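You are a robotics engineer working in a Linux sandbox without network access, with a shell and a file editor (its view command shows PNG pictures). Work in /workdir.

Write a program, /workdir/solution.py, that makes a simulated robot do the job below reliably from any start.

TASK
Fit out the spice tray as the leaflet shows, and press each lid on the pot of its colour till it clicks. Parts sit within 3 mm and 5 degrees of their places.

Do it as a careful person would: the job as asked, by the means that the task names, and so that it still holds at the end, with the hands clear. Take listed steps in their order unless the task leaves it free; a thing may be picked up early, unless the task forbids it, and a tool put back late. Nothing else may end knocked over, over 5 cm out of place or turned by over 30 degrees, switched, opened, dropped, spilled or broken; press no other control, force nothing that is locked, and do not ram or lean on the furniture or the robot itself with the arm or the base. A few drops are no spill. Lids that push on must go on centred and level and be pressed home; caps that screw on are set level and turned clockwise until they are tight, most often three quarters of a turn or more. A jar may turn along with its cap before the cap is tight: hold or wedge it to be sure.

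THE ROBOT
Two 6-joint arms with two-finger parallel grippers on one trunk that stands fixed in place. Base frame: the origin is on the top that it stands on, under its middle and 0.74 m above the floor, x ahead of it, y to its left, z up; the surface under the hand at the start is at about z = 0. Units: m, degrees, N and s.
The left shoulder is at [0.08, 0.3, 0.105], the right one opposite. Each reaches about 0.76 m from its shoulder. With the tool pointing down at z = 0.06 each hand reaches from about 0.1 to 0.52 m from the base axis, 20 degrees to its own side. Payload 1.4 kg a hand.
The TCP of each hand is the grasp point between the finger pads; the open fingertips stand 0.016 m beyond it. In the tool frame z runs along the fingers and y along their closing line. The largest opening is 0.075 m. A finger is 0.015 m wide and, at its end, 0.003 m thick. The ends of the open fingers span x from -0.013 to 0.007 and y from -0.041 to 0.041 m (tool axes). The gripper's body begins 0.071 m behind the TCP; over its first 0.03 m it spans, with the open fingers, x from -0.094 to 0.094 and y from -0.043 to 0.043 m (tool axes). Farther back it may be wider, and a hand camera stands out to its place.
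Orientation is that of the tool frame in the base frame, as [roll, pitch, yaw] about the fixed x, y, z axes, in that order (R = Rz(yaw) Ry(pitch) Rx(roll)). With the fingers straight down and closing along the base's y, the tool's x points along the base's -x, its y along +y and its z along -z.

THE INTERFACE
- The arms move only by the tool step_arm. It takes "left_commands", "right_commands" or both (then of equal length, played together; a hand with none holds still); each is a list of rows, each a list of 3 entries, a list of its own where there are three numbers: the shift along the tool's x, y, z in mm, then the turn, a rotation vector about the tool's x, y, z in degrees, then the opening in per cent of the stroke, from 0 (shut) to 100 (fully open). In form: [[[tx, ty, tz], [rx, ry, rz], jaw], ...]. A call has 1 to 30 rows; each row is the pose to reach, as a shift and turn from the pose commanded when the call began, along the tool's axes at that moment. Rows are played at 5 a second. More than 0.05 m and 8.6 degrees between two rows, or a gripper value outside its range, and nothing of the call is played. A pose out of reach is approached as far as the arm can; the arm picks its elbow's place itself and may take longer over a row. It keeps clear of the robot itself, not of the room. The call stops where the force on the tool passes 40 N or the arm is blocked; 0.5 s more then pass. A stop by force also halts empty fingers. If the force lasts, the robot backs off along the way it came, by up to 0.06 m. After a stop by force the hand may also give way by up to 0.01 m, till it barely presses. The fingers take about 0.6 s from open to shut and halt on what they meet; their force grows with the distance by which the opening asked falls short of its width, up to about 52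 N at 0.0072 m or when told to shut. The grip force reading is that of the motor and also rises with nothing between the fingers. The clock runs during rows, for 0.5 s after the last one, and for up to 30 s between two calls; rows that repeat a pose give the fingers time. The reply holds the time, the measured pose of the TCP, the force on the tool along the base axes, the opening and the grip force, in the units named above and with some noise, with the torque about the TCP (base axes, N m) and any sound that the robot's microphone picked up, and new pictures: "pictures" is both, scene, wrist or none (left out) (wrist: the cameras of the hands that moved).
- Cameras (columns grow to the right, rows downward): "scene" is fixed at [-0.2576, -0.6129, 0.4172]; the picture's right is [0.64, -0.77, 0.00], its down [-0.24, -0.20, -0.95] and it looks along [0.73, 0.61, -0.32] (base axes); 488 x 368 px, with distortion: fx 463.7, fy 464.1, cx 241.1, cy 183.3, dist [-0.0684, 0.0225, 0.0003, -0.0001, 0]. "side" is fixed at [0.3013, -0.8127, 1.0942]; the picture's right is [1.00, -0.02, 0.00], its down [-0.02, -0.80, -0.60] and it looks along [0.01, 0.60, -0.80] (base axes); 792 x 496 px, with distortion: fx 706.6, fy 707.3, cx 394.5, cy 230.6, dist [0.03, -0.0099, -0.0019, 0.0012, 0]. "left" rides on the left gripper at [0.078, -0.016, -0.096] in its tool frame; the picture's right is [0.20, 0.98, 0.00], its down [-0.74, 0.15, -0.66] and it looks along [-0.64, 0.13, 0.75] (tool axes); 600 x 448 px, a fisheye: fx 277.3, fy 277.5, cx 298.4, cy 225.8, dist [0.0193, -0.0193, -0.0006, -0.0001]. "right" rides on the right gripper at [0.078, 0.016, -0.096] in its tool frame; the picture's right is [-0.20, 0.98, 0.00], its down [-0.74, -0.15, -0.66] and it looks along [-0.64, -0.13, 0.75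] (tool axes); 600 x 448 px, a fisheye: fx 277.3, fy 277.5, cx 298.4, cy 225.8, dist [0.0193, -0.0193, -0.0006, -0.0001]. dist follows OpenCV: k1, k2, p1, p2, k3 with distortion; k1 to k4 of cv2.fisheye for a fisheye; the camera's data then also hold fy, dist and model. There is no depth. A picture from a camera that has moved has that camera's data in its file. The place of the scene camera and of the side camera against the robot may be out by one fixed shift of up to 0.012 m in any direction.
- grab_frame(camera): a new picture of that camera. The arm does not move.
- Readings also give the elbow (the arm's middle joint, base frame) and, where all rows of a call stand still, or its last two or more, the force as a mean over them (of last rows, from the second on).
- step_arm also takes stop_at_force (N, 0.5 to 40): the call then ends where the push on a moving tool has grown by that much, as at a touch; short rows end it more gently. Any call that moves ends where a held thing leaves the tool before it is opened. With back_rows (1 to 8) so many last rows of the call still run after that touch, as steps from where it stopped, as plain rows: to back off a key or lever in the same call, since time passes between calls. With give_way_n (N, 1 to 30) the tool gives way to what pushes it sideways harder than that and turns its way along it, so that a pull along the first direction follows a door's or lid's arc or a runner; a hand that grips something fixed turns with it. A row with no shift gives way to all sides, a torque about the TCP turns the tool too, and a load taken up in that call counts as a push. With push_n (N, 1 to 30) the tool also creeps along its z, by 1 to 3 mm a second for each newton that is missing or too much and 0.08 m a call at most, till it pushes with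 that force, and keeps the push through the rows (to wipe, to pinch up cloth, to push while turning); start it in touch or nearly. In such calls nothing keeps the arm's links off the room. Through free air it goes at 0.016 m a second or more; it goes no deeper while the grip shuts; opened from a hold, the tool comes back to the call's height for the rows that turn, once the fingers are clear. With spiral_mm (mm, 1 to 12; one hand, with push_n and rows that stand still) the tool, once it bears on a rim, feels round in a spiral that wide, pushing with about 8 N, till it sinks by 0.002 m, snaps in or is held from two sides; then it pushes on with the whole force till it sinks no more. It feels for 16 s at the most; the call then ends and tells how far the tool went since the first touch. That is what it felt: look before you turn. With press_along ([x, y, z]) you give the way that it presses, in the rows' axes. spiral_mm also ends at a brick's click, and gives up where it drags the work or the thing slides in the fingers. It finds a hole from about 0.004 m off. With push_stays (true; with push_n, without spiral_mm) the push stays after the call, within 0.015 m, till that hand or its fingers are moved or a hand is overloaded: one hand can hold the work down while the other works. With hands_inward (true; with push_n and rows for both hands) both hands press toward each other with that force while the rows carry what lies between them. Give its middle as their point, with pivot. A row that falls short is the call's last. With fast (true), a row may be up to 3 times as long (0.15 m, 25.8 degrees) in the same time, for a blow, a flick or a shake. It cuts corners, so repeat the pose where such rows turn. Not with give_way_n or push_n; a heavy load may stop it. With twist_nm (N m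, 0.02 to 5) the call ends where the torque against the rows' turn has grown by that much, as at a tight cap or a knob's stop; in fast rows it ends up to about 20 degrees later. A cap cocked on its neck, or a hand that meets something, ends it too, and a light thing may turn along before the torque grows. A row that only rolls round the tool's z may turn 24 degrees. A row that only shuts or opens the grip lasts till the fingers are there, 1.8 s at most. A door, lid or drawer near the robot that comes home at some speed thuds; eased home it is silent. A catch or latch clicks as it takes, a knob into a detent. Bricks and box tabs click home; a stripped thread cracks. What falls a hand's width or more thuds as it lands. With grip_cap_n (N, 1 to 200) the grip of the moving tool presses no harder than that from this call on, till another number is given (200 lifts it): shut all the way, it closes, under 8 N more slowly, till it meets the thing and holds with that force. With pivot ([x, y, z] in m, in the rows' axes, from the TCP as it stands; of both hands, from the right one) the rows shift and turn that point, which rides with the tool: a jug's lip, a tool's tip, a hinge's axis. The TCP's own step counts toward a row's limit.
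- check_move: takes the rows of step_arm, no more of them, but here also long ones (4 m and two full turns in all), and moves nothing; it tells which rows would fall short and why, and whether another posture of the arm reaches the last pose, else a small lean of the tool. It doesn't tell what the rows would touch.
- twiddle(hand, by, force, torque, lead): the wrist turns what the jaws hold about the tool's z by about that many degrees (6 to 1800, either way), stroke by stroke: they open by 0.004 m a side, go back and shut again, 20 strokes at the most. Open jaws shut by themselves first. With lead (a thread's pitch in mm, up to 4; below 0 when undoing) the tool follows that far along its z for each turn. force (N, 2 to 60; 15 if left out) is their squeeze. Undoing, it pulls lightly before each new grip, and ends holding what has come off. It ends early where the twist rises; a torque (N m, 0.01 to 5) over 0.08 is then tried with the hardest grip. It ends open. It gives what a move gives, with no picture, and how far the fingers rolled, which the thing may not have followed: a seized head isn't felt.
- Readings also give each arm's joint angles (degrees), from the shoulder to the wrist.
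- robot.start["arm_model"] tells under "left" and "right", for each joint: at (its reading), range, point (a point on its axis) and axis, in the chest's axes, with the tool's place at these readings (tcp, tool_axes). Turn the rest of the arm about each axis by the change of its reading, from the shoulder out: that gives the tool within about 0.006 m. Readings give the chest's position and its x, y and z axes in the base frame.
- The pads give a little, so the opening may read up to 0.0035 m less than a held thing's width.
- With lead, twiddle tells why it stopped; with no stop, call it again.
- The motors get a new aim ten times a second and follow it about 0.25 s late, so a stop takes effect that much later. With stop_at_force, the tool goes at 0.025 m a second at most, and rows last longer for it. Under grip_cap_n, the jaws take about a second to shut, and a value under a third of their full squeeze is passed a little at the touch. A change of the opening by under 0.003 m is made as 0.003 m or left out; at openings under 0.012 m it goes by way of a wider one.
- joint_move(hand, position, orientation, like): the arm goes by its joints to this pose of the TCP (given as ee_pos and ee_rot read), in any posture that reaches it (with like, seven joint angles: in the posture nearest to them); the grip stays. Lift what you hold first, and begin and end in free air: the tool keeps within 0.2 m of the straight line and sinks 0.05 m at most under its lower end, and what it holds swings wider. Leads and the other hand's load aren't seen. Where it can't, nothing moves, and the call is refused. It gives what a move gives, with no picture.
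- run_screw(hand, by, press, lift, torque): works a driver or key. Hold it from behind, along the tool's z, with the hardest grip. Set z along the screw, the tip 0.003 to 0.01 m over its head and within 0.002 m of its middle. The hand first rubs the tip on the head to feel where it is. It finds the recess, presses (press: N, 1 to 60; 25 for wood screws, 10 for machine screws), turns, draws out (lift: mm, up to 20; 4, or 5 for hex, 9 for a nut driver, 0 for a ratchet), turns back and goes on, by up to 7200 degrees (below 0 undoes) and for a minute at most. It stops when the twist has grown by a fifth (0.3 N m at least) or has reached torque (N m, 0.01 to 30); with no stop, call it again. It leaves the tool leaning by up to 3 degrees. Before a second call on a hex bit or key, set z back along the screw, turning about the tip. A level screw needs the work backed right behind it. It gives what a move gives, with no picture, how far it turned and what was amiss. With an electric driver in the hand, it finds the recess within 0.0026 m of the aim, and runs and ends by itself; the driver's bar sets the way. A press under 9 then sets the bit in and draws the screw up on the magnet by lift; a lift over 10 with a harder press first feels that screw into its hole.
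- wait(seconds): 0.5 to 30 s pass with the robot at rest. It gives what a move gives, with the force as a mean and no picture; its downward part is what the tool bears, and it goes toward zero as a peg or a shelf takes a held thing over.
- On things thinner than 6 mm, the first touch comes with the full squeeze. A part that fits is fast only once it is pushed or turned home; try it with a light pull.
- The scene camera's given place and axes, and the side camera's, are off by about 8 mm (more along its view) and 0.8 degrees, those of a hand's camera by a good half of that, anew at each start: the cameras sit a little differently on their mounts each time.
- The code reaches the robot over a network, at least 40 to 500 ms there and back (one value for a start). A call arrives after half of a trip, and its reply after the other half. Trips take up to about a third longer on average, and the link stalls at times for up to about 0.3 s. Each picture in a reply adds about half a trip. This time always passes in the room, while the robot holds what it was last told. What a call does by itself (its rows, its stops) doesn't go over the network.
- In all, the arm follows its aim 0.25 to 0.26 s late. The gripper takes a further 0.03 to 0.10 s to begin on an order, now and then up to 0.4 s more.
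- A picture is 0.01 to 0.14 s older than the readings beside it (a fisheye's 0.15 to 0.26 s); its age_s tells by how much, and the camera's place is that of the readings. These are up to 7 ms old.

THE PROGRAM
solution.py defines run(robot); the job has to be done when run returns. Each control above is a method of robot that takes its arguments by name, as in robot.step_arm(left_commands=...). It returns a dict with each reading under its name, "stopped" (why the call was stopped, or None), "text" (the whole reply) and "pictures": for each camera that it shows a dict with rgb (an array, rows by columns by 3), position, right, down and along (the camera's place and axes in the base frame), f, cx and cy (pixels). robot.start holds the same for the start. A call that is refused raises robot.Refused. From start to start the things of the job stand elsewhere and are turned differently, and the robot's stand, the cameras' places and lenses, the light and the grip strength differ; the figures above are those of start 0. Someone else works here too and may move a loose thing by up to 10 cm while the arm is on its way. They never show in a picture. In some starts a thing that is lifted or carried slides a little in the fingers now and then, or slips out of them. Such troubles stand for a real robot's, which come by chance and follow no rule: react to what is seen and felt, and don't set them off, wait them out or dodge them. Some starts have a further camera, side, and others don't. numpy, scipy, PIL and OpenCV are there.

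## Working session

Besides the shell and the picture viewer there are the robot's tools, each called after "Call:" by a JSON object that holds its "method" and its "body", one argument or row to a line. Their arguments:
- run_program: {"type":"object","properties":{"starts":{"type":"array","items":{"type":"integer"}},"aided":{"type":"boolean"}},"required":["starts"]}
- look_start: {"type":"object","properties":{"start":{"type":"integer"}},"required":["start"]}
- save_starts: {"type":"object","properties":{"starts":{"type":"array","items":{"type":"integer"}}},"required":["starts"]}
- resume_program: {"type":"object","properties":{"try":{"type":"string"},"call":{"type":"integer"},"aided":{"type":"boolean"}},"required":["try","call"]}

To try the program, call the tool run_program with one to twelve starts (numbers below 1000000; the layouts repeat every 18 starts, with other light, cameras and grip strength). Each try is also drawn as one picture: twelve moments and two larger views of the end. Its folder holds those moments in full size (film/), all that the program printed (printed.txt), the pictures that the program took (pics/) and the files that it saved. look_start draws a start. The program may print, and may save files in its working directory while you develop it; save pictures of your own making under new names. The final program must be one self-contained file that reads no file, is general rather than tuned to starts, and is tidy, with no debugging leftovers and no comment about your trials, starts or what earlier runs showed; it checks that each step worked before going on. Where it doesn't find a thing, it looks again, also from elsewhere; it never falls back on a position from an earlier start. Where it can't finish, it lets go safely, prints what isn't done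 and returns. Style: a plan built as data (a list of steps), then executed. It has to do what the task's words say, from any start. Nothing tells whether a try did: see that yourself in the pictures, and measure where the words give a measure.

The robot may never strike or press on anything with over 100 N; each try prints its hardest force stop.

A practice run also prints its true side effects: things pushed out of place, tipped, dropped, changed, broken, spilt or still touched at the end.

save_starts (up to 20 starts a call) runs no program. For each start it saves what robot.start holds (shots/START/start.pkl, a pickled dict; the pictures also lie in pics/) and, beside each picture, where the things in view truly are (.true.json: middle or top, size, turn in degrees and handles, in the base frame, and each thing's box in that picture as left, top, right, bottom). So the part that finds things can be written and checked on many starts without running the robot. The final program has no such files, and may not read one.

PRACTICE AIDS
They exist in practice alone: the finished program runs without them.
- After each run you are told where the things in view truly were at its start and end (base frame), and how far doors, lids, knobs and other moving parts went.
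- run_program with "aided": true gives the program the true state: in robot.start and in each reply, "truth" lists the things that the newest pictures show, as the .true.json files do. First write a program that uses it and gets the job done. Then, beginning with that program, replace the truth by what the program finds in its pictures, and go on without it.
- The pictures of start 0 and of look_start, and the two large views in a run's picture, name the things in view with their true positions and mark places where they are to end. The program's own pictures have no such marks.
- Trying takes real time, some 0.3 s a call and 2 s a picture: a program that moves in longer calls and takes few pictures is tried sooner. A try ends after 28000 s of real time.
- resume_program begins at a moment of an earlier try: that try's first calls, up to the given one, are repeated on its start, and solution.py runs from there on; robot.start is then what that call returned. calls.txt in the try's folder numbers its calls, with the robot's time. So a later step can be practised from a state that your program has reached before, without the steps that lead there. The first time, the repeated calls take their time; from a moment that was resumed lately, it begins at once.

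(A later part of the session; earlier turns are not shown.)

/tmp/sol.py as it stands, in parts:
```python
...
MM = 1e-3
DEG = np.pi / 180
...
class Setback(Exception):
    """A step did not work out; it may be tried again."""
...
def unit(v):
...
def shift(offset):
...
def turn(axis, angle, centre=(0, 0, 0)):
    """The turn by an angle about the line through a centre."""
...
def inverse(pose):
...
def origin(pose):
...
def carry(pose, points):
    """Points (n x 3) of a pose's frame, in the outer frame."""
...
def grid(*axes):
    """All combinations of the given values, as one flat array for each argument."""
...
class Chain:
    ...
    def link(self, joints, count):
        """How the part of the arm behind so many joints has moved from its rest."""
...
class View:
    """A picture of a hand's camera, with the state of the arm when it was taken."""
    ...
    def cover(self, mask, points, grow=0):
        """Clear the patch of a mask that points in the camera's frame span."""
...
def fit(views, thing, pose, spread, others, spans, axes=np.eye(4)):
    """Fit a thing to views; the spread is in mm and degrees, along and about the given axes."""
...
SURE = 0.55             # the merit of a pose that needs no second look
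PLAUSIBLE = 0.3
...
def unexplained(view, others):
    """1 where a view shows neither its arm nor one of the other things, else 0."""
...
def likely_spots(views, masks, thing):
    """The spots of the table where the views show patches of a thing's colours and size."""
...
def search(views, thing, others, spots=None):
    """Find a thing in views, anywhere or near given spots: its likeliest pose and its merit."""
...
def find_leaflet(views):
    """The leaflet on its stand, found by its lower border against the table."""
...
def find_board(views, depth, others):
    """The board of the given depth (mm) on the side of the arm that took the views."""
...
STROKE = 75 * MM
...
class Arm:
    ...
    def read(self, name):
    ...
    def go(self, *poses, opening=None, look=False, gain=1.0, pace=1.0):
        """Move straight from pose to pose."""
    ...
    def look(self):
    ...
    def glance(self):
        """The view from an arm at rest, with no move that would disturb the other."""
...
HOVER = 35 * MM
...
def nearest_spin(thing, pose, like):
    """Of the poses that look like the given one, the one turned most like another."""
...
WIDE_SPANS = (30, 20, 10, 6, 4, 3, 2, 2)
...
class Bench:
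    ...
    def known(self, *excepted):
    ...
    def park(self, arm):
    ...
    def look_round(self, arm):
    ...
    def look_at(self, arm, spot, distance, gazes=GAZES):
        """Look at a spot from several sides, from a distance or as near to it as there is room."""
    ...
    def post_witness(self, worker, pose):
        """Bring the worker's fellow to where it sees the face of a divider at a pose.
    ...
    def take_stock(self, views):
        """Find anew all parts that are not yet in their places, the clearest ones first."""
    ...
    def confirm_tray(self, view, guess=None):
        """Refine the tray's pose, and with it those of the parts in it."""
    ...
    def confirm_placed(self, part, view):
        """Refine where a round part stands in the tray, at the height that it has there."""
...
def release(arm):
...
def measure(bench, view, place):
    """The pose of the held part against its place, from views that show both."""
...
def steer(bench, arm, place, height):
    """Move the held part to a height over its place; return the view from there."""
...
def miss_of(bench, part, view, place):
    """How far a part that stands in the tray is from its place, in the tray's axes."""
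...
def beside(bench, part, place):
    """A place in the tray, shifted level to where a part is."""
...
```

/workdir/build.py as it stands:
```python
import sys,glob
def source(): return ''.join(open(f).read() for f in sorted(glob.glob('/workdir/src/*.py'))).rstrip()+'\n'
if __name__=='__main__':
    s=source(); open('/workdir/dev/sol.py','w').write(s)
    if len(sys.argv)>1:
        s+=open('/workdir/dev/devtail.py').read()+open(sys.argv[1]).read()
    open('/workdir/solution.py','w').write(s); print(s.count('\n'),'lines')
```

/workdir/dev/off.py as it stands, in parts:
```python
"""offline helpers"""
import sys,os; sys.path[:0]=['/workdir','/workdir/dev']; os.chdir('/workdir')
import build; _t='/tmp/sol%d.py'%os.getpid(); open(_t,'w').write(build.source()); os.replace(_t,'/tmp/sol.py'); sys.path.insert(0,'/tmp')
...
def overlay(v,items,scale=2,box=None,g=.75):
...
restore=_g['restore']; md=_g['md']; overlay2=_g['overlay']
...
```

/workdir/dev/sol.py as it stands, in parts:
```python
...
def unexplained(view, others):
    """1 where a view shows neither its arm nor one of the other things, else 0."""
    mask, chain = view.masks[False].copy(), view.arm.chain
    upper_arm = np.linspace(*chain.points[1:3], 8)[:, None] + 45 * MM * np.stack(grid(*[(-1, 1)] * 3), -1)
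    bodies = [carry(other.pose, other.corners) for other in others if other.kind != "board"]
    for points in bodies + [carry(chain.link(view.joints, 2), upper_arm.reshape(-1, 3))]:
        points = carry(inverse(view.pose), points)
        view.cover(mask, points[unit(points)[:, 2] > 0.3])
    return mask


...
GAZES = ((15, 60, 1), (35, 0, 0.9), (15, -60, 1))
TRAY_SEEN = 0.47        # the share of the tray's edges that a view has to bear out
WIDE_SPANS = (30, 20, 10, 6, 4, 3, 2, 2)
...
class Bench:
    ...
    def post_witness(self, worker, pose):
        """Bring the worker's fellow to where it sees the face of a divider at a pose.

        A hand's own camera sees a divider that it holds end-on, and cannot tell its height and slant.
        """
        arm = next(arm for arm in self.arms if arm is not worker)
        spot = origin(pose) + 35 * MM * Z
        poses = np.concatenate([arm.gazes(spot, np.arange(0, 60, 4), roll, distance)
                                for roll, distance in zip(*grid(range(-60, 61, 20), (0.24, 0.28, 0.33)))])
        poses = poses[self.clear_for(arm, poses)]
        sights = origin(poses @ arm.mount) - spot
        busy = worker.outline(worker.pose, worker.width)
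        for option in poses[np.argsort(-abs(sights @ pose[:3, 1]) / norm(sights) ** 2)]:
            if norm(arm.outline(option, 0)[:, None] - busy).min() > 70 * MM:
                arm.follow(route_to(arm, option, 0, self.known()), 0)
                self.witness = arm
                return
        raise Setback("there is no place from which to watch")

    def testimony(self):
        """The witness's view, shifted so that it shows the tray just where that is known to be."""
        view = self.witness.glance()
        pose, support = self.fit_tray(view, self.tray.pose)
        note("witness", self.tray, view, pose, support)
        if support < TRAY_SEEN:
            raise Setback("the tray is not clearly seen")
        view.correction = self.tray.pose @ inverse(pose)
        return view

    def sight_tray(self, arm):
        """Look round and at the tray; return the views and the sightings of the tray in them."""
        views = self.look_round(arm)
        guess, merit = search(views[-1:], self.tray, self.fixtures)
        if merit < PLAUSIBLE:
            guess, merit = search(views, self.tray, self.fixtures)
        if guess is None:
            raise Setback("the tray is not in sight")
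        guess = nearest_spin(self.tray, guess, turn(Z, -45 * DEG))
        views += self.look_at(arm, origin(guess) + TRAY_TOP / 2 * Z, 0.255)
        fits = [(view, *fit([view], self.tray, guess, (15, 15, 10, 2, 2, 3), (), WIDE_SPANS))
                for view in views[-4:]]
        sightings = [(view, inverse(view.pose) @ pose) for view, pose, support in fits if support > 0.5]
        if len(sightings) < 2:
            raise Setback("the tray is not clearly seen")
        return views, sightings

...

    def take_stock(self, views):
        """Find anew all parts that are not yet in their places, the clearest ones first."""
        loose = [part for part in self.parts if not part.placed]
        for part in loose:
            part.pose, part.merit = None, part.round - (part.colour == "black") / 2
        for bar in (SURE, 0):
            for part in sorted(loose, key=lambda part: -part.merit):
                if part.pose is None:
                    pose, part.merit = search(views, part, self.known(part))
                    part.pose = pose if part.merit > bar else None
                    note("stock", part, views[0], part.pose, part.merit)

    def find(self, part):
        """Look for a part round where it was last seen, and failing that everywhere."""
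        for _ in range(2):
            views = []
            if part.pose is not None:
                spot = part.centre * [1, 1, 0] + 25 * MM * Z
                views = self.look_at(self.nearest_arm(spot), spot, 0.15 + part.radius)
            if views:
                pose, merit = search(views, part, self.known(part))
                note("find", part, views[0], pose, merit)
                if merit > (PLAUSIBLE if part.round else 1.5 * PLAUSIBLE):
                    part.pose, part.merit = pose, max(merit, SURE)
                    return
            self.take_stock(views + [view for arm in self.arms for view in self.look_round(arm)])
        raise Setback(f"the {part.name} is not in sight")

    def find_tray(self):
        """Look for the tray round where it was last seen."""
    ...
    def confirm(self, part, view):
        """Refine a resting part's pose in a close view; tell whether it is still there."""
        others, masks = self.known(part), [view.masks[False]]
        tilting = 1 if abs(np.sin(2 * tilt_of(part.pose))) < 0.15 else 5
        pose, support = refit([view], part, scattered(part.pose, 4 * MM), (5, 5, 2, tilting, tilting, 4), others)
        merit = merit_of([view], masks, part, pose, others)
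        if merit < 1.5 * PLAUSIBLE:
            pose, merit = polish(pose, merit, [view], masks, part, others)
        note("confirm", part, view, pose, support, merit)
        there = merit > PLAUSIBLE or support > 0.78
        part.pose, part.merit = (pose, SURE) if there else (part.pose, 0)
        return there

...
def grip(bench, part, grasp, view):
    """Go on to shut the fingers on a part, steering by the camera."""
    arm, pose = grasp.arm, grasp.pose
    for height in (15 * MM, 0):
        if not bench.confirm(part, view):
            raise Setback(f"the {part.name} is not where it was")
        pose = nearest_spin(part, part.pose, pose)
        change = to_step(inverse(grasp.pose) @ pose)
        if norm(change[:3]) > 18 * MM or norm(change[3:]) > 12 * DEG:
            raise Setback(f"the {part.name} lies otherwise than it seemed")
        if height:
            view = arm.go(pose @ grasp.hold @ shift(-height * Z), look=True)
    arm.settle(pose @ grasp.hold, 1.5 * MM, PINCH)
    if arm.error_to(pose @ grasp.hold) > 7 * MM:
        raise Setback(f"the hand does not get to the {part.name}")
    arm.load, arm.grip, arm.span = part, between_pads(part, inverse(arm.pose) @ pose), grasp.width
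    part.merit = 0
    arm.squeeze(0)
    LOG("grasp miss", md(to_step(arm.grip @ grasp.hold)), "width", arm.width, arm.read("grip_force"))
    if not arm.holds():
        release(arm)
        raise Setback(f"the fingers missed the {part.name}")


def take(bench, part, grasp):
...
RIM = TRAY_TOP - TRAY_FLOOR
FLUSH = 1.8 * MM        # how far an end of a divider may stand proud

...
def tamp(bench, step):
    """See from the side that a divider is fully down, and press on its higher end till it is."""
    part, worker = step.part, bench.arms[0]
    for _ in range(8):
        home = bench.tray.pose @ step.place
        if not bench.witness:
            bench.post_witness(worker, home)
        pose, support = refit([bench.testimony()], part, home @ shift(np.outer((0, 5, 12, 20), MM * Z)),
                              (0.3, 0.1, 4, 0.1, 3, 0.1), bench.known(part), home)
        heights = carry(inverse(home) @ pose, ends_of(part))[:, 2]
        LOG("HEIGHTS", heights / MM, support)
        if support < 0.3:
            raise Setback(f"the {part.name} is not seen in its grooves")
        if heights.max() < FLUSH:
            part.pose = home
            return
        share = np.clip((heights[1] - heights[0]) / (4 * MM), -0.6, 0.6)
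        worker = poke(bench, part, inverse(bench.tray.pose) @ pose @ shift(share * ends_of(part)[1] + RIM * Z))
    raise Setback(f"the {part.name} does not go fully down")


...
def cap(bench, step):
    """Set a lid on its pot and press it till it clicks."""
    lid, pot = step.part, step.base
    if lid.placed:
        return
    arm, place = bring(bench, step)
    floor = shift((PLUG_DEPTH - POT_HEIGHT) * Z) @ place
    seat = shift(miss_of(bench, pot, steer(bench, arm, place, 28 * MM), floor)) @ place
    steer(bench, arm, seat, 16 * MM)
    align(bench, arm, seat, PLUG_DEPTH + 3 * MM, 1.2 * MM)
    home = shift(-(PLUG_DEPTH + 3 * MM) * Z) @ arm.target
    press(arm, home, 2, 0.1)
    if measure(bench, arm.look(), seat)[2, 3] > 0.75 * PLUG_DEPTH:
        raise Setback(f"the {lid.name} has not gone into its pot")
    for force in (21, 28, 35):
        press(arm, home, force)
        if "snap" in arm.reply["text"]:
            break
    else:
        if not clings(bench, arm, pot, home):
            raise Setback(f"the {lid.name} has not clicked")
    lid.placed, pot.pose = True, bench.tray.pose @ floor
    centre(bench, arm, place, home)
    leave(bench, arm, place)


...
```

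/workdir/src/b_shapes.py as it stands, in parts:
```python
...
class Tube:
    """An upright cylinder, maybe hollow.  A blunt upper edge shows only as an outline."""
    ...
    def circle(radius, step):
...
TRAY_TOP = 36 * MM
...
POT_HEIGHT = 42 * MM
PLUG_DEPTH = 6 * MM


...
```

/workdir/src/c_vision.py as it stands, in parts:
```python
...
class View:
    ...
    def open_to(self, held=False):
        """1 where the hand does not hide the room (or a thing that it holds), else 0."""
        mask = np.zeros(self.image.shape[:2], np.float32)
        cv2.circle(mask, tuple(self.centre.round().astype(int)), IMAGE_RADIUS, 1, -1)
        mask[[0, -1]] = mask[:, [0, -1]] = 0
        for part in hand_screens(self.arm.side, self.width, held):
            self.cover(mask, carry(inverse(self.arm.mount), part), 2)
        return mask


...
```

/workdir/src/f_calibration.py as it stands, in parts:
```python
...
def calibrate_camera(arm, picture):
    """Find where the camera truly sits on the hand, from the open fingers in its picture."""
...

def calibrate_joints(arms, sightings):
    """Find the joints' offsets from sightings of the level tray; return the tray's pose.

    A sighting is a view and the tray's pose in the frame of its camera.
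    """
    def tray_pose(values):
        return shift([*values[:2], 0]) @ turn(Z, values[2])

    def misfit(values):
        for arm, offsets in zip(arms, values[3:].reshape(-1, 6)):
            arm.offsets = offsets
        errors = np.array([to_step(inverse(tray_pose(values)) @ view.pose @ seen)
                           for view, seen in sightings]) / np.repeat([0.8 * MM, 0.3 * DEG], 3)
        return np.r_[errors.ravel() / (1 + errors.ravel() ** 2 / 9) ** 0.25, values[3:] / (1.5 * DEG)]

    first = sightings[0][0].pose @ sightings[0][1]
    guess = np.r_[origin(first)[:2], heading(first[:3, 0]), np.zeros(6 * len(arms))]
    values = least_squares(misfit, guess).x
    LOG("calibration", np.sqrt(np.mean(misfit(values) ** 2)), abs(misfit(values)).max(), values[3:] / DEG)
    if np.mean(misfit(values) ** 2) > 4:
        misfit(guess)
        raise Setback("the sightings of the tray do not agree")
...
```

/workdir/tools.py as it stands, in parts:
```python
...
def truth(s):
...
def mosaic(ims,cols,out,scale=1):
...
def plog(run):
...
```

View /workdir/pics/m.png

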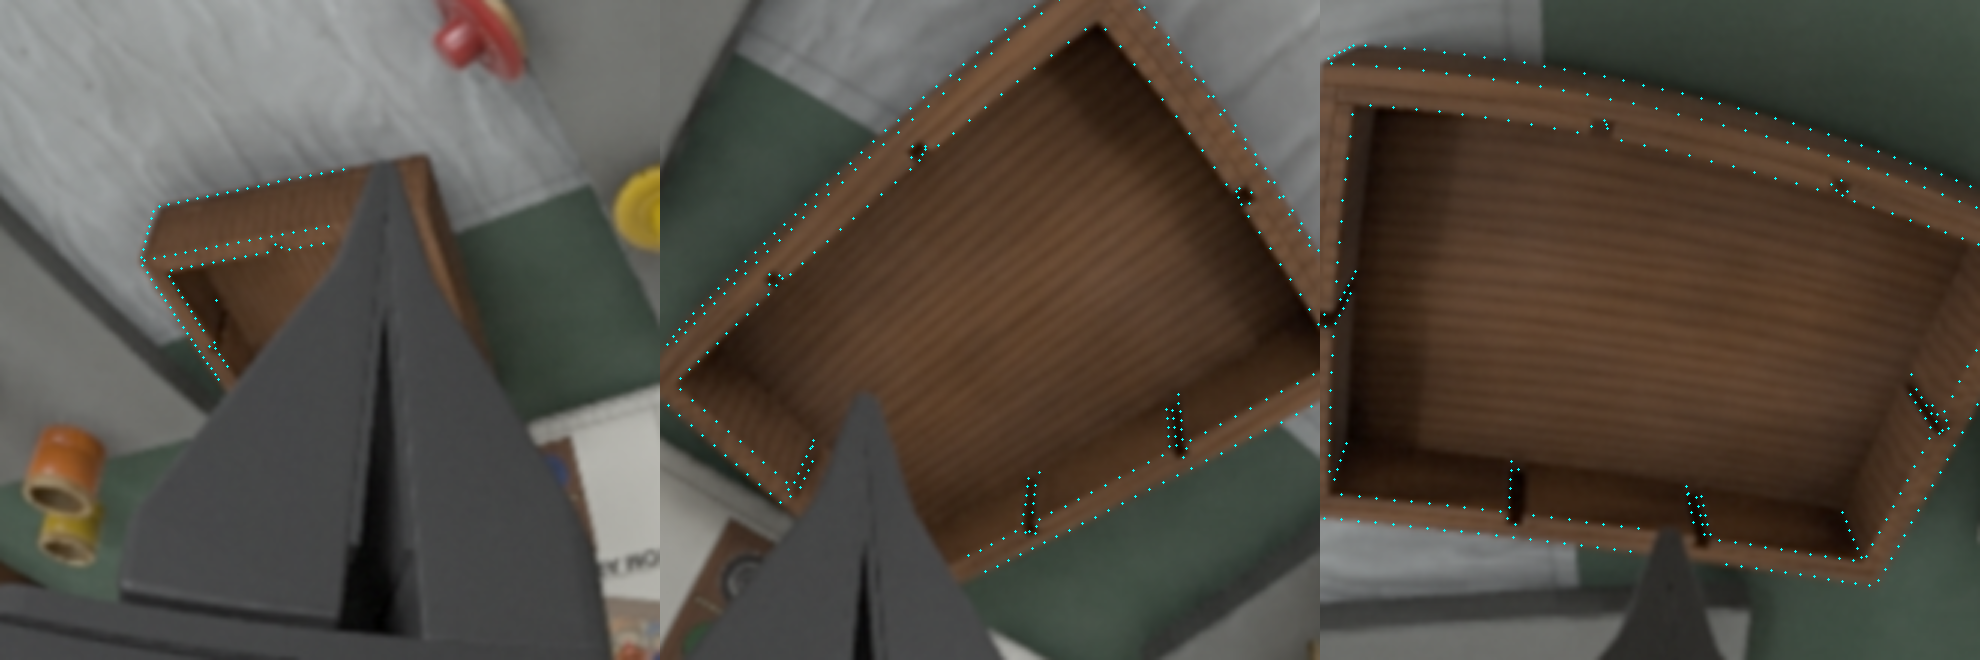

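```bash
cd /workdir && awk '/checkpoint s8/,/checkpoint s9/' runs/029_start55/dev.txt | grep -v " tray tray\|measure" | cut -c1-130 | head -42; echo; awk '/checkpoint s12/,/checkpoint s13/' runs/029_start48/dev.txt | grep -v " tray tray\|measure" | cut -c1-130 | head -8; grep "stock green lid" runs/029_start48/dev.txt; echo;  awk '/checkpoint s13/,/checkpoint s14/' runs/029_start54/dev.txt | grep -v " tray tray\|measure" | cut -c1-130 | head -8; grep "stock yellow lid" runs/029_start54/dev.txt
```

```text
[251 t594] checkpoint s8
[254 t602] find red pot None None [0.]
[264 t631] stock red pot [ 218. -219.   27.] tilt 26 [0.65]
[264 t631] stock orange pot [ 420. -217.   36.] tilt 1 [0.67]
[264 t631] stock blue pot [ 365. -330.   38.] tilt 1 [0.74]
[264 t631] stock orange lid [233. 375.  31.] tilt 0 [0.7]
[264 t631] stock blue lid [320. 339.  31.] tilt 1 [0.57]
[264 t631] stock black pot [ 321. -234.   36.] tilt 1 [0.76]
[264 t631] stock black lid [261. 272.  26.] tilt 5 [0.52]
[264 t631] stock yellow lid [385. 169.  25.] tilt 3 [0.51]
[264 t631] stock red lid [290. 125.  16.] tilt 59 [0.33]
[264 t631] stock green lid [205. 138.  21.] tilt 52 [0.27]
[267 t660] find red pot None None [0.]
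[277 t689] stock red pot [ 218. -219.   26.] tilt 27 [0.65]
[277 t689] stock orange pot [ 421. -217.   35.] tilt 1 [0.68]
[277 t689] stock blue pot [ 365. -331.   38.] tilt 1 [0.73]
[277 t689] stock orange lid [234. 374.  32.] tilt 0 [0.71]
[277 t689] stock blue lid [320. 339.  31.] tilt 1 [0.56]
[277 t689] stock black pot [ 322. -234.   36.] tilt 1 [0.76]
[277 t689] stock black lid [260. 272.  26.] tilt 1 [0.57]
[277 t689] stock yellow lid [384. 169.  26.] tilt 4 [0.5]
[277 t689] stock green lid [205. 138.  21.] tilt 51 [0.28]
[277 t689] stock red lid [291. 126.  15.] tilt 53 [0.27]
[277 t689] SETBACK the red pot is not in sight
[281 t712] plan red pot ('right', np.float64(1.4))
[282 t715] confirm red pot r moved [ 4.   0.3  1.8  0.8 -5.8  0.4] z 10.4 tilt 32.8 [0.88 0.47]
[283 t717] confirm red pot r moved [ 1.9  0.6 -0.8  0.4 -1.5  0.2] z 9.8 tilt 34.3 [0.78 0.53]
[285 t720] grasp miss [ 0.33  0.   -0.89  0.02  0.32 -0.09] width 0.0426 54.1
[286 t721] load red pot r moved [ 1.2  0.1 -1.1 -0.   4.2 -0. ] z 39.6 tilt 29.9 [0.69]
[286 t721] put 3.899618475883302
[287 t728] load red pot r moved [-0.  -0.1 -0.   0.   0.   0. ] z 53.4 tilt 0.5 [0.63]
[288 t730] load red pot r moved [-0.  0.  0. -0.  0.  0.] z 41.9 tilt 0.1 [0.63]
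[289 t732] load red pot r moved [ 0.  0. -0. -0.  0.  0.] z 22.5 tilt 0.0 [0.64]
[291 t735] press 2 [ 0.9 -0.6  2. ] False [-2.98  1.98  0.67 -0.05 -0.48 -0.15]
[292 t737] placed red pot r moved [ 0.4 -0.4  0.   0.   0.  -0. ] z 10.5 tilt 0.2 [0.7]
[292 t737] MISS red pot [-3.07 -1.42  0.  ] [ 0.6 -0.1 -0.2]
[297 t743] press 2 [-1.4 -1.4  1.7] False [-0.63  0.28  0.32 -0.1  -0.52  0.01]
[298 t744] placed red pot r moved [ 0.4 -0.1  0.1  0.   0.  -0. ] z 10.4 tilt 0.2 [0.67]
[298 t744] MISS red pot [-1.61  0.39  0.  ] [-0.3 -0.9  1.2]
[301 t749] press 2 [0.4 1.5 2.9] False [ 0.4  -0.39  0.06 -0.2  -0.03 -0.11]
[302 t750] placed red pot r moved [ 0.   0.1  0.1  0.   0.  -0. ] z 10.2 tilt 0.2 [0.63]
[302 t750] MISS red pot [0.   0.19 0.  ] [0.  1.8 4.1]

[207 t464] checkpoint s12
[207 t464] plan green lid ('left', np.float64(2.4))
[209 t473] confirm green lid l moved [ 3.6 -0.7  0.  -0.  -0.   0. ] z 16.2 tilt 0.5 [0. 0.]
[209 t473] SETBACK the green lid is not where it was
[216 t489] find green lid [292. 284.  26.] tilt 7 [0.55]
[216 t489] plan green lid ('left', np.float64(2.5))
[217 t494] confirm green lid l moved [-2.5  0.5 -0.1  1.5 -1.6 -0.1] z 14.9 tilt 5.5 [0.61 0.58]
[218 t496] confirm green lid l moved [ 0.3 -0.2 -0.5 -2.7 -1.4  0.2] z 14.4 tilt 5.2 [0.6  0.48]
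[16 t50] stock green lid [286. 209.  27.] tilt 0 [0.6]

[369 t800] checkpoint s13
[369 t800] plan yellow lid ('right', np.float64(2.3))
[371 t809] confirm yellow lid r moved [-0.3  4.6 -0.3 -0.1  0.  -0. ] z 18.4 tilt 0.8 [0.22 0.01]
[371 t809] SETBACK the yellow lid is not where it was
[379 t828] find yellow lid [294. 164.  32.] tilt 0 [0.67]
[379 t828] plan yellow lid ('right', np.float64(3.4))
[381 t839] confirm yellow lid r moved [ 1.8  2.6  3.1  0.2 -0.4 -0. ] z 23.5 tilt 0.1 [0.75 0.68]
[382 t840] confirm yellow lid r moved [ 0.5 -0.5  0.1  0.1 -0.1 -0. ] z 23.7 tilt 0.3 [0.76 0.66]
[16 t49] stock yellow lid [243.  94.  30.] tilt 1 [0.71]
```

```bash
cd /workdir && python - <<'E'
import sys; sys.path.insert(0,'dev')
from off import *
run='029_start55'; bench,plan=restore(run,'s8'); L=plog(run); a=bench.arms[1]; V=[]; part=plan[0].part
for i in range(252,255):
    if 'right' in (L[i][2].get('pictures') or {}): a.reply=L[i][2]; V.append(View(a,L[i][2]['pictures']['right']))
print(len(V),part.centre,part.merit)
M=[unexplained(v,bench.known(part)) for v in V]; print(likely_spots(V,M,part))
ims=[]
for v,m in zip(V,M):
    im=overlay(v,[(part,part.pose)],1); im[m==0]//=2; ims.append(im)
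mosaic(ims,3,'pics/m.png')
E
```

```text
3 [ 0.22 -0.22  0.03] 0.5095409667988656
[array([ 0.24, -0.22,  0.03]), array([ 0.18, -0.55,  0.03]), array([ 0.47, -0.24,  0.03])]
```

View /workdir/pics/m.png

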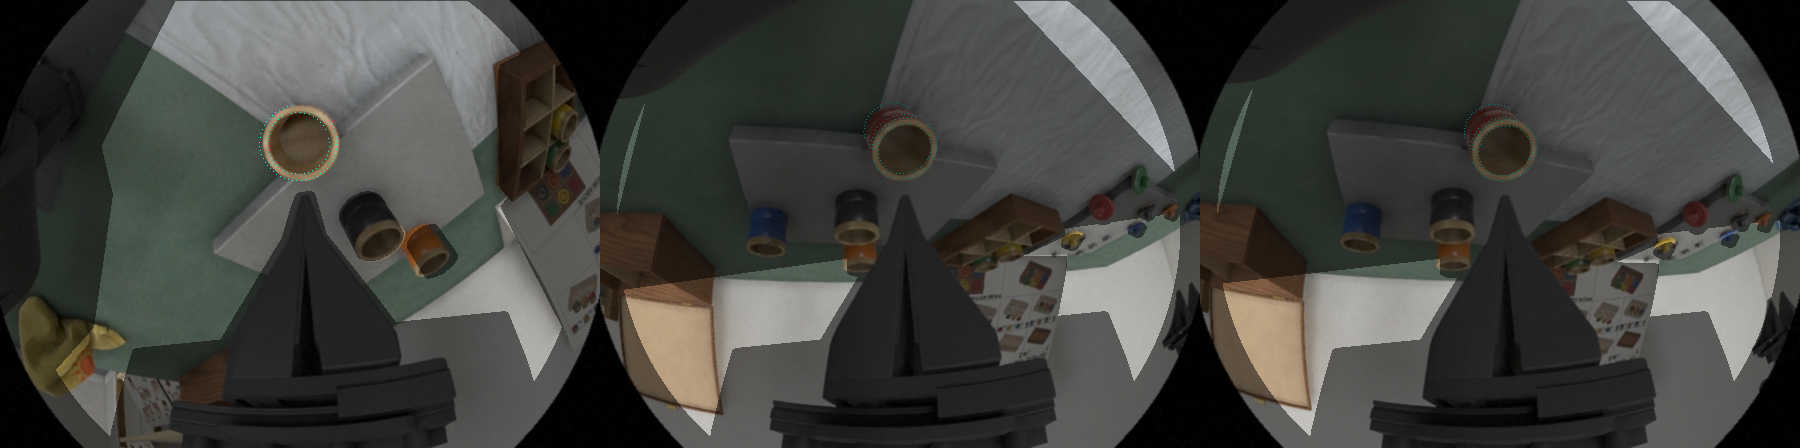

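```bash
cd /workdir && python - <<'E'
import sys; sys.path.insert(0,'dev')
from off import *
run='029_start55'; bench,plan=restore(run,'s8'); L=plog(run); a=bench.arms[1]; V=[]; part=plan[0].part
a.reply=L[253][2]; view=View(a,L[253][2]['pictures']['right']); chain=a.chain
print(origin(view.pose)-chain.base,view.joints/DEG)
upper_arm = np.linspace(*chain.points[1:3], 8)[:, None] + 45 * MM * np.stack(grid(*[(-1, 1)] * 3), -1)
for n,points in [(o.name,carry(o.pose,o.corners)) for o in bench.known(part)]+[('upper',carry(chain.link(view.joints, 2), upper_arm.reshape(-1, 3)))]:
    m=np.ones((448,600),np.float32); points = carry(inverse(view.pose), points); view.cover(m, points[unit(points)[:, 2] > 0.3]); 
    if m.mean()<.97: print(n,1-m.mean())
E
sed -n 1,94p src/b_shapes.py | grep -n "def \|class "
```

```text
[0.02 0.03 0.17] [ 27.85 -44.72 133.77  65.72  88.78   3.58]
leaflet 0.06655878
board 0.09553945
upper 0.45466143
5:def spaced(low, high, step):
11:class Block:
12:    def __init__(self, material, *ranges):
16:    def hit(self, eye, rays):
23:    def edges(self, eye, step):
31:    def faces(self, step):
42:    def distance(self, points):
47:class Tube:
50:    def __init__(self, material, radii, heights, blunt=False):
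55:    def hit(self, eye, rays):
56:        def crossings(radius):
73:    def circle(radius, step):
77:    def edges(self, eye, step):
90:    def faces(self, step):
```

```bash
cd /workdir && for s in 48 52 54 55; do awk '/checkpoint s12/,/checkpoint s18/' runs/029_start$s/dev.txt | grep -B1 "press 21" | grep -v "^--" | awk '{ $1="";$2=""; print }' | paste - - | sed 's/F \[[^]]*\]//; s/  */ /g' | cut -c1-140; done; grep -c "press 28" runs/029_start*/dev.txt
```

```text
 measure [ 0.45 -0.58 0.72 0.29 -0.3 -0.06] 	 press 21 [-1. 0.6 19.2] True [ 0.25 -0.11 4.27 -0.18 0.06 0.12]
 measure [ 0.52 0.19 2.94 -0.23 0.15 0.04] 	 press 21 [ 0.1 0.7 21.2] True [-2.6 0.18 1.85 -0.03 -0.66 0.29]
 measure [ 0.44 -0.19 1.33 -0.17 -0.19 0.15] 	 press 21 [-1. 0.3 19.5] True [-1.56 0.11 2.21 -0.2 -0.24 -0.37]
 measure [ 0.36 0.2 1.36 0.18 0.83 -0.05] 	 press 21 [ 0.7 -0.9 19.4] True [ 0.56 -0.54 4.66 -0.35 0.47 0.19]
 measure [-0.37 -0.38 2.3 -0.02 -0.56 -0.17] 	 press 21 [ 1. -2.1 21.7] True [ 1.65 -0.01 2.82 0.03 0.06 0.4 ]
 measure [-0.16 -0.11 2.06 0.11 -0.15 0.04] 	 press 21 [ 1. 0. 21.1] True [ 1.33 -0.96 2.17 -0.16 0.38 0.02]
 measure [ 0.04 0.33 1.66 -0.06 0.11 0.03] 	 press 21 [ 0.3 -0.3 20.7] True [1.31 0.72 3.24 0.12 0.48 0.13]
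 measure [ 0.03 -0.62 1.44 -0.04 0.03 -0.13] 	 press 21 [ 0.2 0.7 20.4] True [ 1.41 0.61 2.52 -0.05 0.02 -0.16]
 measure [-1.13 0.82 2.29 -0.04 -0.12 0.01] 	 press 21 [-1.2 0. 21.6] True [ 5.85 0.72 3.1 -0.12 1.54 0.23]
 measure [-0.33 0.26 2.67 0.24 -0.27 -0.31] 	 press 21 [ 0.2 1. 19.4] True [ 2.32 -0.47 2.66 -0.19 0.65 0.19]
 measure [-0.7 0.74 1.52 -0.1 -0.18 0.05] 	 press 21 [-0.7 0.6 21.6] True [ 9.02 -0.51 3.29 0.06 1.77 -0.14]
 measure [-1.4 1.43 1.82 0.11 -3.32 0.24] 	 press 21 [-0.6 -0.7 21.2] True [10.3 0.18 2.72 -0.39 2.09 0.06]
 measure [ 0.46 1.34 2.13 0.02 -3.11 0.07] 	 press 21 [ 0. -0.7 21.9] True [ 7.73 0.58 2.94 -0.04 1.5 0.1 ]
 measure [-0.83 0.13 1.22 -0.03 -0.03 -0.09] 	 press 21 [-0.9 0.1 21.8] True [ 4.39 1.53 1.53 0.12 1.17 -0.09]
 measure [-0.31 0.03 1.65 -0.09 -0.13 -0.02] 	 press 21 [-0.1 0.6 19.9] True [ 1.25 -0.08 1.93 -0.08 0.05 0.1 ]
 measure [ 0.5 -0.02 1.89 0.16 -1.19 -0.05] 	 press 21 [-0.4 -0.9 21.3] True [ 4.67 0.61 3.08 -0.11 0.96 0.21]
 measure [ 0.32 0.62 1.8 -0.16 -0.39 0.01] 	 press 21 [ 0.4 -1.1 20.9] True [ 0.61 -0.13 2.31 0.04 -0.05 0.01]
 measure [ 0.14 0.6 2.26 -0.07 -1.13 0.09] 	 press 21 [ 0.3 -0.6 22.1] True [ 0.99 -0.53 1.56 -0.08 0.35 -0.18]
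 measure [-0.31 -0.1 2.4 0.21 -3.2 0.07] 	 press 21 [-0.9 0.5 21.6] True [ 6.38 -2.05 5.6 0.21 1.3 -0.15]
 measure [-0.57 0.13 2.1 0.04 0.01 0.12] 	 press 21 [-0.7 1.4 19.8] True [ 1.18 -1.86 4.06 0.23 0.71 -0.06]
 measure [1.02 0.26 1.85 0.02 0.68 0.21] 	 press 21 [-0.4 -0.3 20.7] True [-2.72 -1.46 3.73 0.37 -0.77 -0.32]
 measure [0.16 0.12 0.47 0.41 0.02 0.33] 	 press 21 [ 0.6 -0.7 19.2] True [-4.86 3.54 8.39 -1.42 -0.92 -0.63]
 measure [ 0.22 0.18 4.16 -0.07 0. 0.12] 	 press 21 [-1.2 -0.5 20.2] True [-2. 3.57 4.63 -1.17 -0.6 -0.21]
 measure [ 0.45 0.8 1.72 -0.15 -0.46 0.07] 	 press 21 [ 0.7 -1.1 18.7] True [ 0.63 -1.21 4.29 0.24 0.13 0. ]
runs/029_start48/dev.txt:0
runs/029_start52/dev.txt:0
runs/029_start54/dev.txt:0
runs/029_start55/dev.txt:0
```

```bash
cd /workdir && cat > dev/ed.py <<'E'
def sub(path, old, new, count=1):
    p='/workdir/src/'+path+'.py'; s=open(p).read()
    assert s.count(old)>=1, (path, old[:60])
    assert count!=1 or s.count(old)==1, ('many', path, old[:60])
    open(p,'w').write(s.replace(old,new))
def between(path, a, b, new):
    p='/workdir/src/'+path+'.py'; s=open(p).read(); i=s.index(a); j=s.index(b,i) if b else len(s)
    open(p,'w').write(s[:i]+new+s[j:])
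E
python - <<'E'
import sys; sys.path.insert(0,'/workdir/dev')
from ed import *
sub('b_shapes','PLUG_DEPTH = 6 * MM\n','PLUG_DEPTH = 5 * MM     # how far a closed lid reaches into its pot\n')
# upper-arm mask
between('d_search','    mask, chain = view.masks[False].copy()','    return mask','''    mask, chain, camera = view.masks[False].copy(), view.arm.chain, inverse(view.pose)
    upper_arm = carry(camera @ chain.link(view.joints, 2), np.linspace(*chain.points[1:3], 12))
    bodies = [centre + 45 * MM * unit(np.cross(centre, Tube.circle(1, 0.4))) for centre in upper_arm]
    bodies += [carry(camera @ other.pose, other.corners) for other in others if other.kind != "board"]
    for points in bodies:
        view.cover(mask, points[unit(points)[:, 2] > 0.3])
''')
# calibration in rounds
between('f_calibration','def calibrate_joints','    def tray_pose','''def calibrate_joints(arms, sightings):
    """Find the joints' offsets from sightings of the level tray; return its pose and the misfit.

    A sighting is a view and the tray's pose in the frame of its camera.
    """
''')
between('f_calibration','    if np.mean(misfit(values) ** 2) > 4:',None,'''    return tray_pose(values), np.mean(misfit(values) ** 2)


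''')
between('h_bench','    def sight_tray','    def take_stock','''    def tour(self, arm):
        """Look round and then at the tray; return the views and where the tray seems to be."""
        views = self.look_round(arm)
        guess, merit = search(views[-1:], self.tray, self.fixtures)
        if merit < PLAUSIBLE:
            guess, merit = search(views, self.tray, self.fixtures)
        if guess is None:
            raise Setback("the tray is not in sight")
        guess = nearest_spin(self.tray, guess, turn(Z, -45 * DEG))
        return views + self.look_at(arm, origin(guess) + TRAY_TOP / 2 * Z, 0.255), guess

    def sight_tray(self, views, guess):
        """The sightings of the tray in the last views of a tour."""
        fits = [(view, *fit([view], self.tray, guess, (15, 15, 10, 3, 3, 3), (), WIDE_SPANS))
                for view in views[-4:]]
        sightings = [(view, inverse(view.pose) @ pose) for view, pose, support in fits if support > 0.5]
        if len(sightings) < 2:
            raise Setback("the tray is not clearly seen")
        return sightings

    def survey(self):
        """Calibrate the cameras and the arms, and find everything."""
        for arm in self.arms:
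            arm.offsets = np.zeros(6)
            calibrate_camera(arm, self.robot.start["pictures"][arm.side])
        tours, guesses = zip(*map(self.tour, self.arms[::-1]))
        for _ in range(3):
            pose, misfit = calibrate_joints(self.arms, sum(map(self.sight_tray, tours, guesses), []))
            guesses = pose, pose
        if misfit > 3:
            raise Setback("the sightings of the tray do not agree")
        self.tray.pose, self.tray.merit = pose, SURE
        self.fixtures.append(find_leaflet(tours[0] + tours[1]))
        self.fixtures += [find_board(views, depth, self.known()) for views, depth in zip(tours, (200, 280))]
        self.take_stock(tours[0] + tours[1])

''')
sub('h_bench','''            self.take_stock(views + [view for arm in self.arms for view in self.look_round(arm)])
''','''            self.take_stock(views + [view for arm in self.arms for view in self.look_round(arm)])
            if part.merit > SURE:
                return
''')
sub('h_bench','''tell whether it is still there."""
        others, masks''','''tell whether it is still there."""
        if part.placed:
            return self.confirm_tray(view) and self.confirm_placed(part, view)
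        others, masks''')
sub('h_bench','(0.24, 0.28, 0.33)))])','(0.24, 0.28, 0.33, 0.38, 0.43)))])')
sub('h_bench','for roll, distance in zip(*grid(range(-60, 61, 20), (0.24, 0.28, 0.33, 0.38, 0.43)))])','for roll, distance in zip(*grid(range(-60, 61, 20), WATCHING))])')
sub('h_bench','TRAY_SEEN = ','WATCHING = (0.24, 0.28, 0.33, 0.38, 0.43)       # distances from which one hand may watch the other\nTRAY_SEEN = ')
sub('h_bench','''                self.witness = arm
                return
        raise Setback("there is no place from which to watch")
''','''                self.witness = arm
                break
''')
sub('h_bench','''Bring the worker's fellow to where it sees the face of a divider at a pose.''','''Bring the worker's fellow, if there is room, to where it sees the face of a divider at a pose.''')
sub('i_skills','''        if not bench.witness:
            bench.post_witness(worker, home)
''','''        if not bench.witness:
            bench.park(worker)
            bench.post_witness(worker, home)
''')
sub('h_bench','''        view = self.witness.glance()
''','''        if not self.witness:
            raise Setback("there is no place from which to watch")
        view = self.witness.glance()
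''')
sub('i_skills','FLUSH = 1.8 * MM','FLUSH = 2.2 * MM')
sub('i_skills','''    seat = shift(miss_of(bench, pot, steer(bench, arm, place, 28 * MM), floor)) @ place
''','''    bench.confirm_placed(pot, steer(bench, arm, place, 28 * MM))    # in some holds the lid hides it
    seat = beside(bench, pot, place)
''')
sub('i_skills','''    if measure(bench, arm.look(), seat)[2, 3] > 0.75 * PLUG_DEPTH:''','''    if abs(measure(bench, arm.look(), seat)[2, 3]) > 0.75 * PLUG_DEPTH:''')
sub('i_skills','''    floor = shift((PLUG_DEPTH - POT_HEIGHT) * Z) @ place
''','')
sub('i_skills','''    lid.placed, pot.pose = True, bench.tray.pose @ floor
''','''    lid.placed = True
''')
sub('i_skills','''    release(arm)
    arm.go(arm.pose @ shift(-HOVER * Z), opening=STROKE)
''','''    release(arm)
    arm.go(arm.pose @ shift(-HOVER * Z), opening=STROKE)
    part.merit = 0 if part.round else SURE
''')
E
grep -n "PLUG_DEPTH" src/*.py; grep -n "def make_lid" -A3 src/b_shapes.py; tail -5 src/f_calibration.py
```

```text
src/b_shapes.py:165:PLUG_DEPTH = 5 * MM     # how far a closed lid reaches into its pot
src/i_skills.py:341:        for pose in (arm.load.pose @ shift((PLUG_DEPTH - POT_HEIGHT) * Z), pot.pose))
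src/i_skills.py:355:    align(bench, arm, seat, PLUG_DEPTH + 3 * MM, 1.2 * MM)
src/i_skills.py:356:    home = shift(-(PLUG_DEPTH + 3 * MM) * Z) @ arm.target
src/i_skills.py:358:    if abs(measure(bench, arm.look(), seat)[2, 3]) > 0.75 * PLUG_DEPTH:
src/j_plan.py:21:    lids = [Step(cap, make_lid(pot.part.colour), pot.place @ shift((POT_HEIGHT - PLUG_DEPTH) * Z), pot.part)
203:def make_lid(colour):
204-    solids = [Tube("wood", (0, 17.3), (0, 6)), Tube(colour, (0, 22.1), (6, 9.6), blunt=True),
205-              Tube(colour, (0, 7.2), (9.6, 22.4), blunt=True)]
206-    return Thing("lid", colour, solids, solids, 2)
    values = least_squares(misfit, guess).x
    LOG("calibration", np.sqrt(np.mean(misfit(values) ** 2)), abs(misfit(values)).max(), values[3:] / DEG)
    return tray_pose(values), np.mean(misfit(values) ** 2)
```

```bash
cd /workdir && python - <<'E'
import sys; sys.path.insert(0,'/workdir/dev')
from ed import *
sub('i_skills','''    lid.placed = True
    centre''','''    lid.placed, pot.pose = True, bench.tray.pose @ shift((PLUG_DEPTH - POT_HEIGHT) * Z) @ place
    centre''')
E
python build.py dev/x_full.py; (python dev/t_plan.py 0,1,2,3,4,5,6,7,8 > /tmp/a.txt 2>&1 & python dev/t_plan.py 9,10,11,12,13,14,15,16,17 > /tmp/b.txt 2>&1; wait); cat /tmp/a.txt /tmp/b.txt | cut -c1-520
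```

```text
2112 lines
0 2s ld:l-15/1 sd:l-10/1 sd:l-20/2 gp:r-0/0 yp:r-10/0 rp:r-10/0 bp:r-0/0 op:r-0/1 bp:r-0/1 gl:l-20/3 yl:r-10/2 rl:l-10/2 bl:l-20/3 ol:l-10/2 bl:l-10/2
1 1s ld:l-15/2 sd:l-15/2 sd:l10/3 gp:l-20/1 yp:r-20/1 rp:r10/1 bp:r-20/1 op:r-10/2 bp:r-10/1 gl:l-20/4 yl:l-20/3 rl:r20/4 bl:l-30/5 ol:l-20/3 bl:l-10/2
2 3s ld:l-10/1 sd:l-10/1 sd:l-15/2 gp:r-10/0 [yellow pot t90 r w44 phi-70 ->(0.16,-0.00) 12 c17] yp:r-10/0 rp:r-10/0 bp:r-0/1 op:r-0/1 bp:r-0/1 gl:l-20/3 yl:r-10/2 rl:l-10/2 bl:l10/3 [orange lid t55 d14 l w14 phi-20 ->(0.16,0.00) 0 c12] ol:r-0/2 bl:l-0/2
3 2s ld:l-10/1 sd:l-5/1 sd:l-10/2 gp:l-20/1 yp:r-40/5 rp:r-20/1 bp:l-30/3 op:l10/1 bp:r-20/2 gl:l-10/2 yl:l-10/2 rl:l-0/1 bl:l10/3 ol:l-10/2 bl:l-10/2
4 2s ld:l-10/1 sd:l-10/1 sd:l-20/2 gp:r-0/0 yp:r-40/4 rp:r-10/0 bp:l40/6 op:r-10/1 bp:r-0/1 gl:l-20/3 yl:r-10/2 rl:l-10/2 bl:l10/3 [orange lid t56 d14 l w14 phi-20 ->(0.16,0.00) 0 c12] ol:r-0/2 bl:l-0/2
5 2s ld:l-0/1 sd:l-5/1 sd:l-5/1 gp:r-10/0 yp:r-10/0 rp:r-20/1 bp:r-0/1 op:r-10/1 [blue pot t90 d22 r w44 phi-60 ->(0.16,-0.00) 12 c15] bp:l-10/1 gl:l-10/2 yl:l-0/2 rl:l-20/4 bl:l-0/2 ol:l-0/1 bl:l-0/1
6 2s ld:l-10/1 sd:l-10/1 sd:l-15/1 gp:r-10/0 yp:r-40/4 rp:r-0/1 bp:r-0/0 op:r-10/1 bp:r50/9 gl:r10/3 yl:r-10/2 rl:l-0/2 bl:l-20/3 [orange lid t61 d14 l w14 phi-30 ->(0.16,0.02) 0 c12] ol:r-0/1 bl:l-10/2
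7 2s ld:l-0/1 sd:l-5/1 sd:l-5/1 gp:l-10/1 yp:r-10/0 rp:l-0/1 bp:r-10/1 op:r-10/1 bp:r-20/2 gl:l-10/2 yl:l-10/2 rl:l-20/4 bl:l-0/2 ol:l40/7 [blue lid t58 d15 l w14 phi-30 ->(0.16,0.00) 0 c12] bl:l-0/1
8 2s ld:l-10/1 sd:l-10/1 sd:l-15/2 gp:l40/6 yp:r-10/1 rp:r-0/0 bp:r-10/1 op:r-10/1 bp:r-10/1 gl:l10/3 yl:l10/4 rl:l-0/2 bl:r10/4 ol:l-10/2 bl:l-10/2
9 2s ld:l-5/1 sd:l-5/1 sd:l-10/2 gp:l-10/0 yp:r-20/1 rp:r-10/1 bp:r-20/1 op:l-10/1 bp:r-10/1 gl:l-10/2 yl:l-20/3 rl:l-10/2 bl:l30/8 ol:l-10/2 bl:l-10/2
10 3s ld:l-5/1 sd:l-10/1 sd:l-15/1 gp:r-10/0 yp:r-10/1 rp:r-0/0 bp:r-0/0 op:r-10/1 bp:r-10/1 gl:l-10/2 yl:l-0/2 rl:l-0/2 bl:l10/3 [orange lid t54 d71 l w44 phi50 ->(0.17,0.06) 30 c15] ol:r-0/1 bl:l-10/2
11 2s ld:l-15/1 sd:l-15/1 sd:l-20/3 gp:r-0/0 yp:r-10/0 rp:r-10/0 bp:r-0/0 op:r-10/1 bp:r-10/1 gl:l-20/4 yl:l-20/3 rl:l-10/2 bl:l-20/3 ol:l-10/2 [blue lid t56 d14 l w14 phi-20 ->(0.16,0.00) 0 c12] bl:l-10/2
12 3s ld:l-5/1 sd:l-10/1 sd:l-10/1 gp:r-10/0 yp:r-0/0 rp:r-0/0 bp:r-0/0 op:r-10/2 bp:r-10/1 gl:l-10/2 yl:l20/4 rl:l-0/1 bl:l-10/3 ol:l40/7 [blue lid t56 d14 l w14 phi-20 ->(0.22,0.12) 0 c13] bl:r-10/2
13 3s ld:l-5/1 sd:l-5/1 sd:l-10/1 [green pot t90 r w44 phi-80 ->(0.16,-0.01) 24 c9] gp:r-0/0 [yellow pot t90 r w44 phi-60 ->(0.16,-0.00) 12 c16] yp:r-10/0 rp:r20/4 bp:r-0/0 op:r-0/1 [blue pot t90 r w44 phi-100 ->(0.16,-0.02) 90 c27] bp:l40/8 gl:r10/4 yl:l-10/2 rl:l-0/2 bl:l-10/2 [orange lid t58 d15 l w14 phi-30 ->(0.16,0.00) 0 c12] ol:r-0/2 bl:l-0/1
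14 2s ld:l-20/2 sd:l-20/2 sd:l-30/4 gp:r-0/0 [yellow pot t90 r w44 phi-70 ->(0.16,-0.00) 12 c17] yp:r-0/0 rp:r-10/0 [black pot t90 r w44 phi-70 ->(0.16,-0.00) 12 c6] bp:r-0/0 op:r-0/1 bp:r-0/1 gl:r-20/3 yl:r-10/2 rl:r-10/2 bl:r-20/3 ol:r40/9 bl:l-10/2
15 2s ld:l-10/1 sd:l-10/1 sd:l-20/2 [green pot t90 r w44 phi100 ->(0.22,-0.04) 90 c29] [green pot t90 d23 r w44 phi50 ->(0.20,-0.06) 12 c4] gp:r-0/0 yp:r-10/0 rp:r-10/0 bp:r-0/0 op:r-0/1 bp:r-10/1 gl:l-20/3 yl:l-10/3 rl:l-10/2 bl:r-0/3 ol:l-10/2 bl:l-0/2
16 2s ld:l15/4 sd:l-25/2 sd:l-30/3 gp:r-10/0 yp:r-10/1 rp:r-0/0 bp:r-0/0 op:r-10/1 bp:r-10/1 gl:r-10/2 yl:r-10/2 rl:l-20/3 bl:r-20/3 ol:l-30/5 bl:l-30/5
17 2s ld:l-0/1 sd:l-5/1 sd:l-10/1 gp:r-10/0 yellow pot STUCK rp:r-20/2 bp:r-0/1 op:l40/10 bp:r-20/2 gl:l-10/2 yl:l10/4 rl:l-0/2 bl:l-10/2 ol:l-0/2 [blue lid t59 d15 l w14 phi-30 ->(0.16,0.00) 0 c12] bl:l-0/1
```

```bash
cd /workdir && python - <<'E'
import sys; sys.path.insert(0,'dev')
from off import *
for t in truth(17): print(t['name'],np.round(t['centre'],3),t['yaw'],t['tilt'])
import glob; print(glob.glob('shots/17/pics/*.png'))
ims=[cv2.cvtColor(cv2.imread(f),cv2.COLOR_BGR2RGB) for f in sorted(glob.glob('shots/17/pics/*.png')) if 'right' in f or 'side' in f or 'scene' in f]
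mosaic([cv2.resize(i,(792,560)) for i in ims],2,'pics/m.png')
E
```

```text
spice tray [0.35 0.06 0.02] -90.0 0
long divider [0.45 0.3  0.03] -90.0 0
short divider [0.4  0.3  0.03] -90.0 0
short divider [0.49 0.3  0.03] -90.0 0
red spice pot [ 0.41 -0.18  0.04] -171.0 0
yellow spice pot [ 0.55 -0.17  0.02] -84.0 90
green spice pot [ 0.36 -0.08  0.04] 104.0 0
blue spice pot [ 0.38 -0.25  0.04] -113.0 0
orange spice pot [ 0.48 -0.    0.02] 3.0 90
black spice pot [ 0.27 -0.18  0.03] -179.0 30
red pot lid [0.32 0.19 0.03] -173.0 0
yellow pot lid [0.22 0.19 0.02] 139.0 54
green pot lid [0.34 0.3  0.03] -90.0 0
blue pot lid [0.33 0.44 0.02] 74.0 59
orange pot lid [0.25 0.4  0.03] -12.0 0
black pot lid [0.24 0.28 0.03] -66.0 0
['shots/17/pics/000_scene.png', 'shots/17/pics/000_left.png', 'shots/17/pics/000_right.png', 'shots/17/pics/000_side.png']
```

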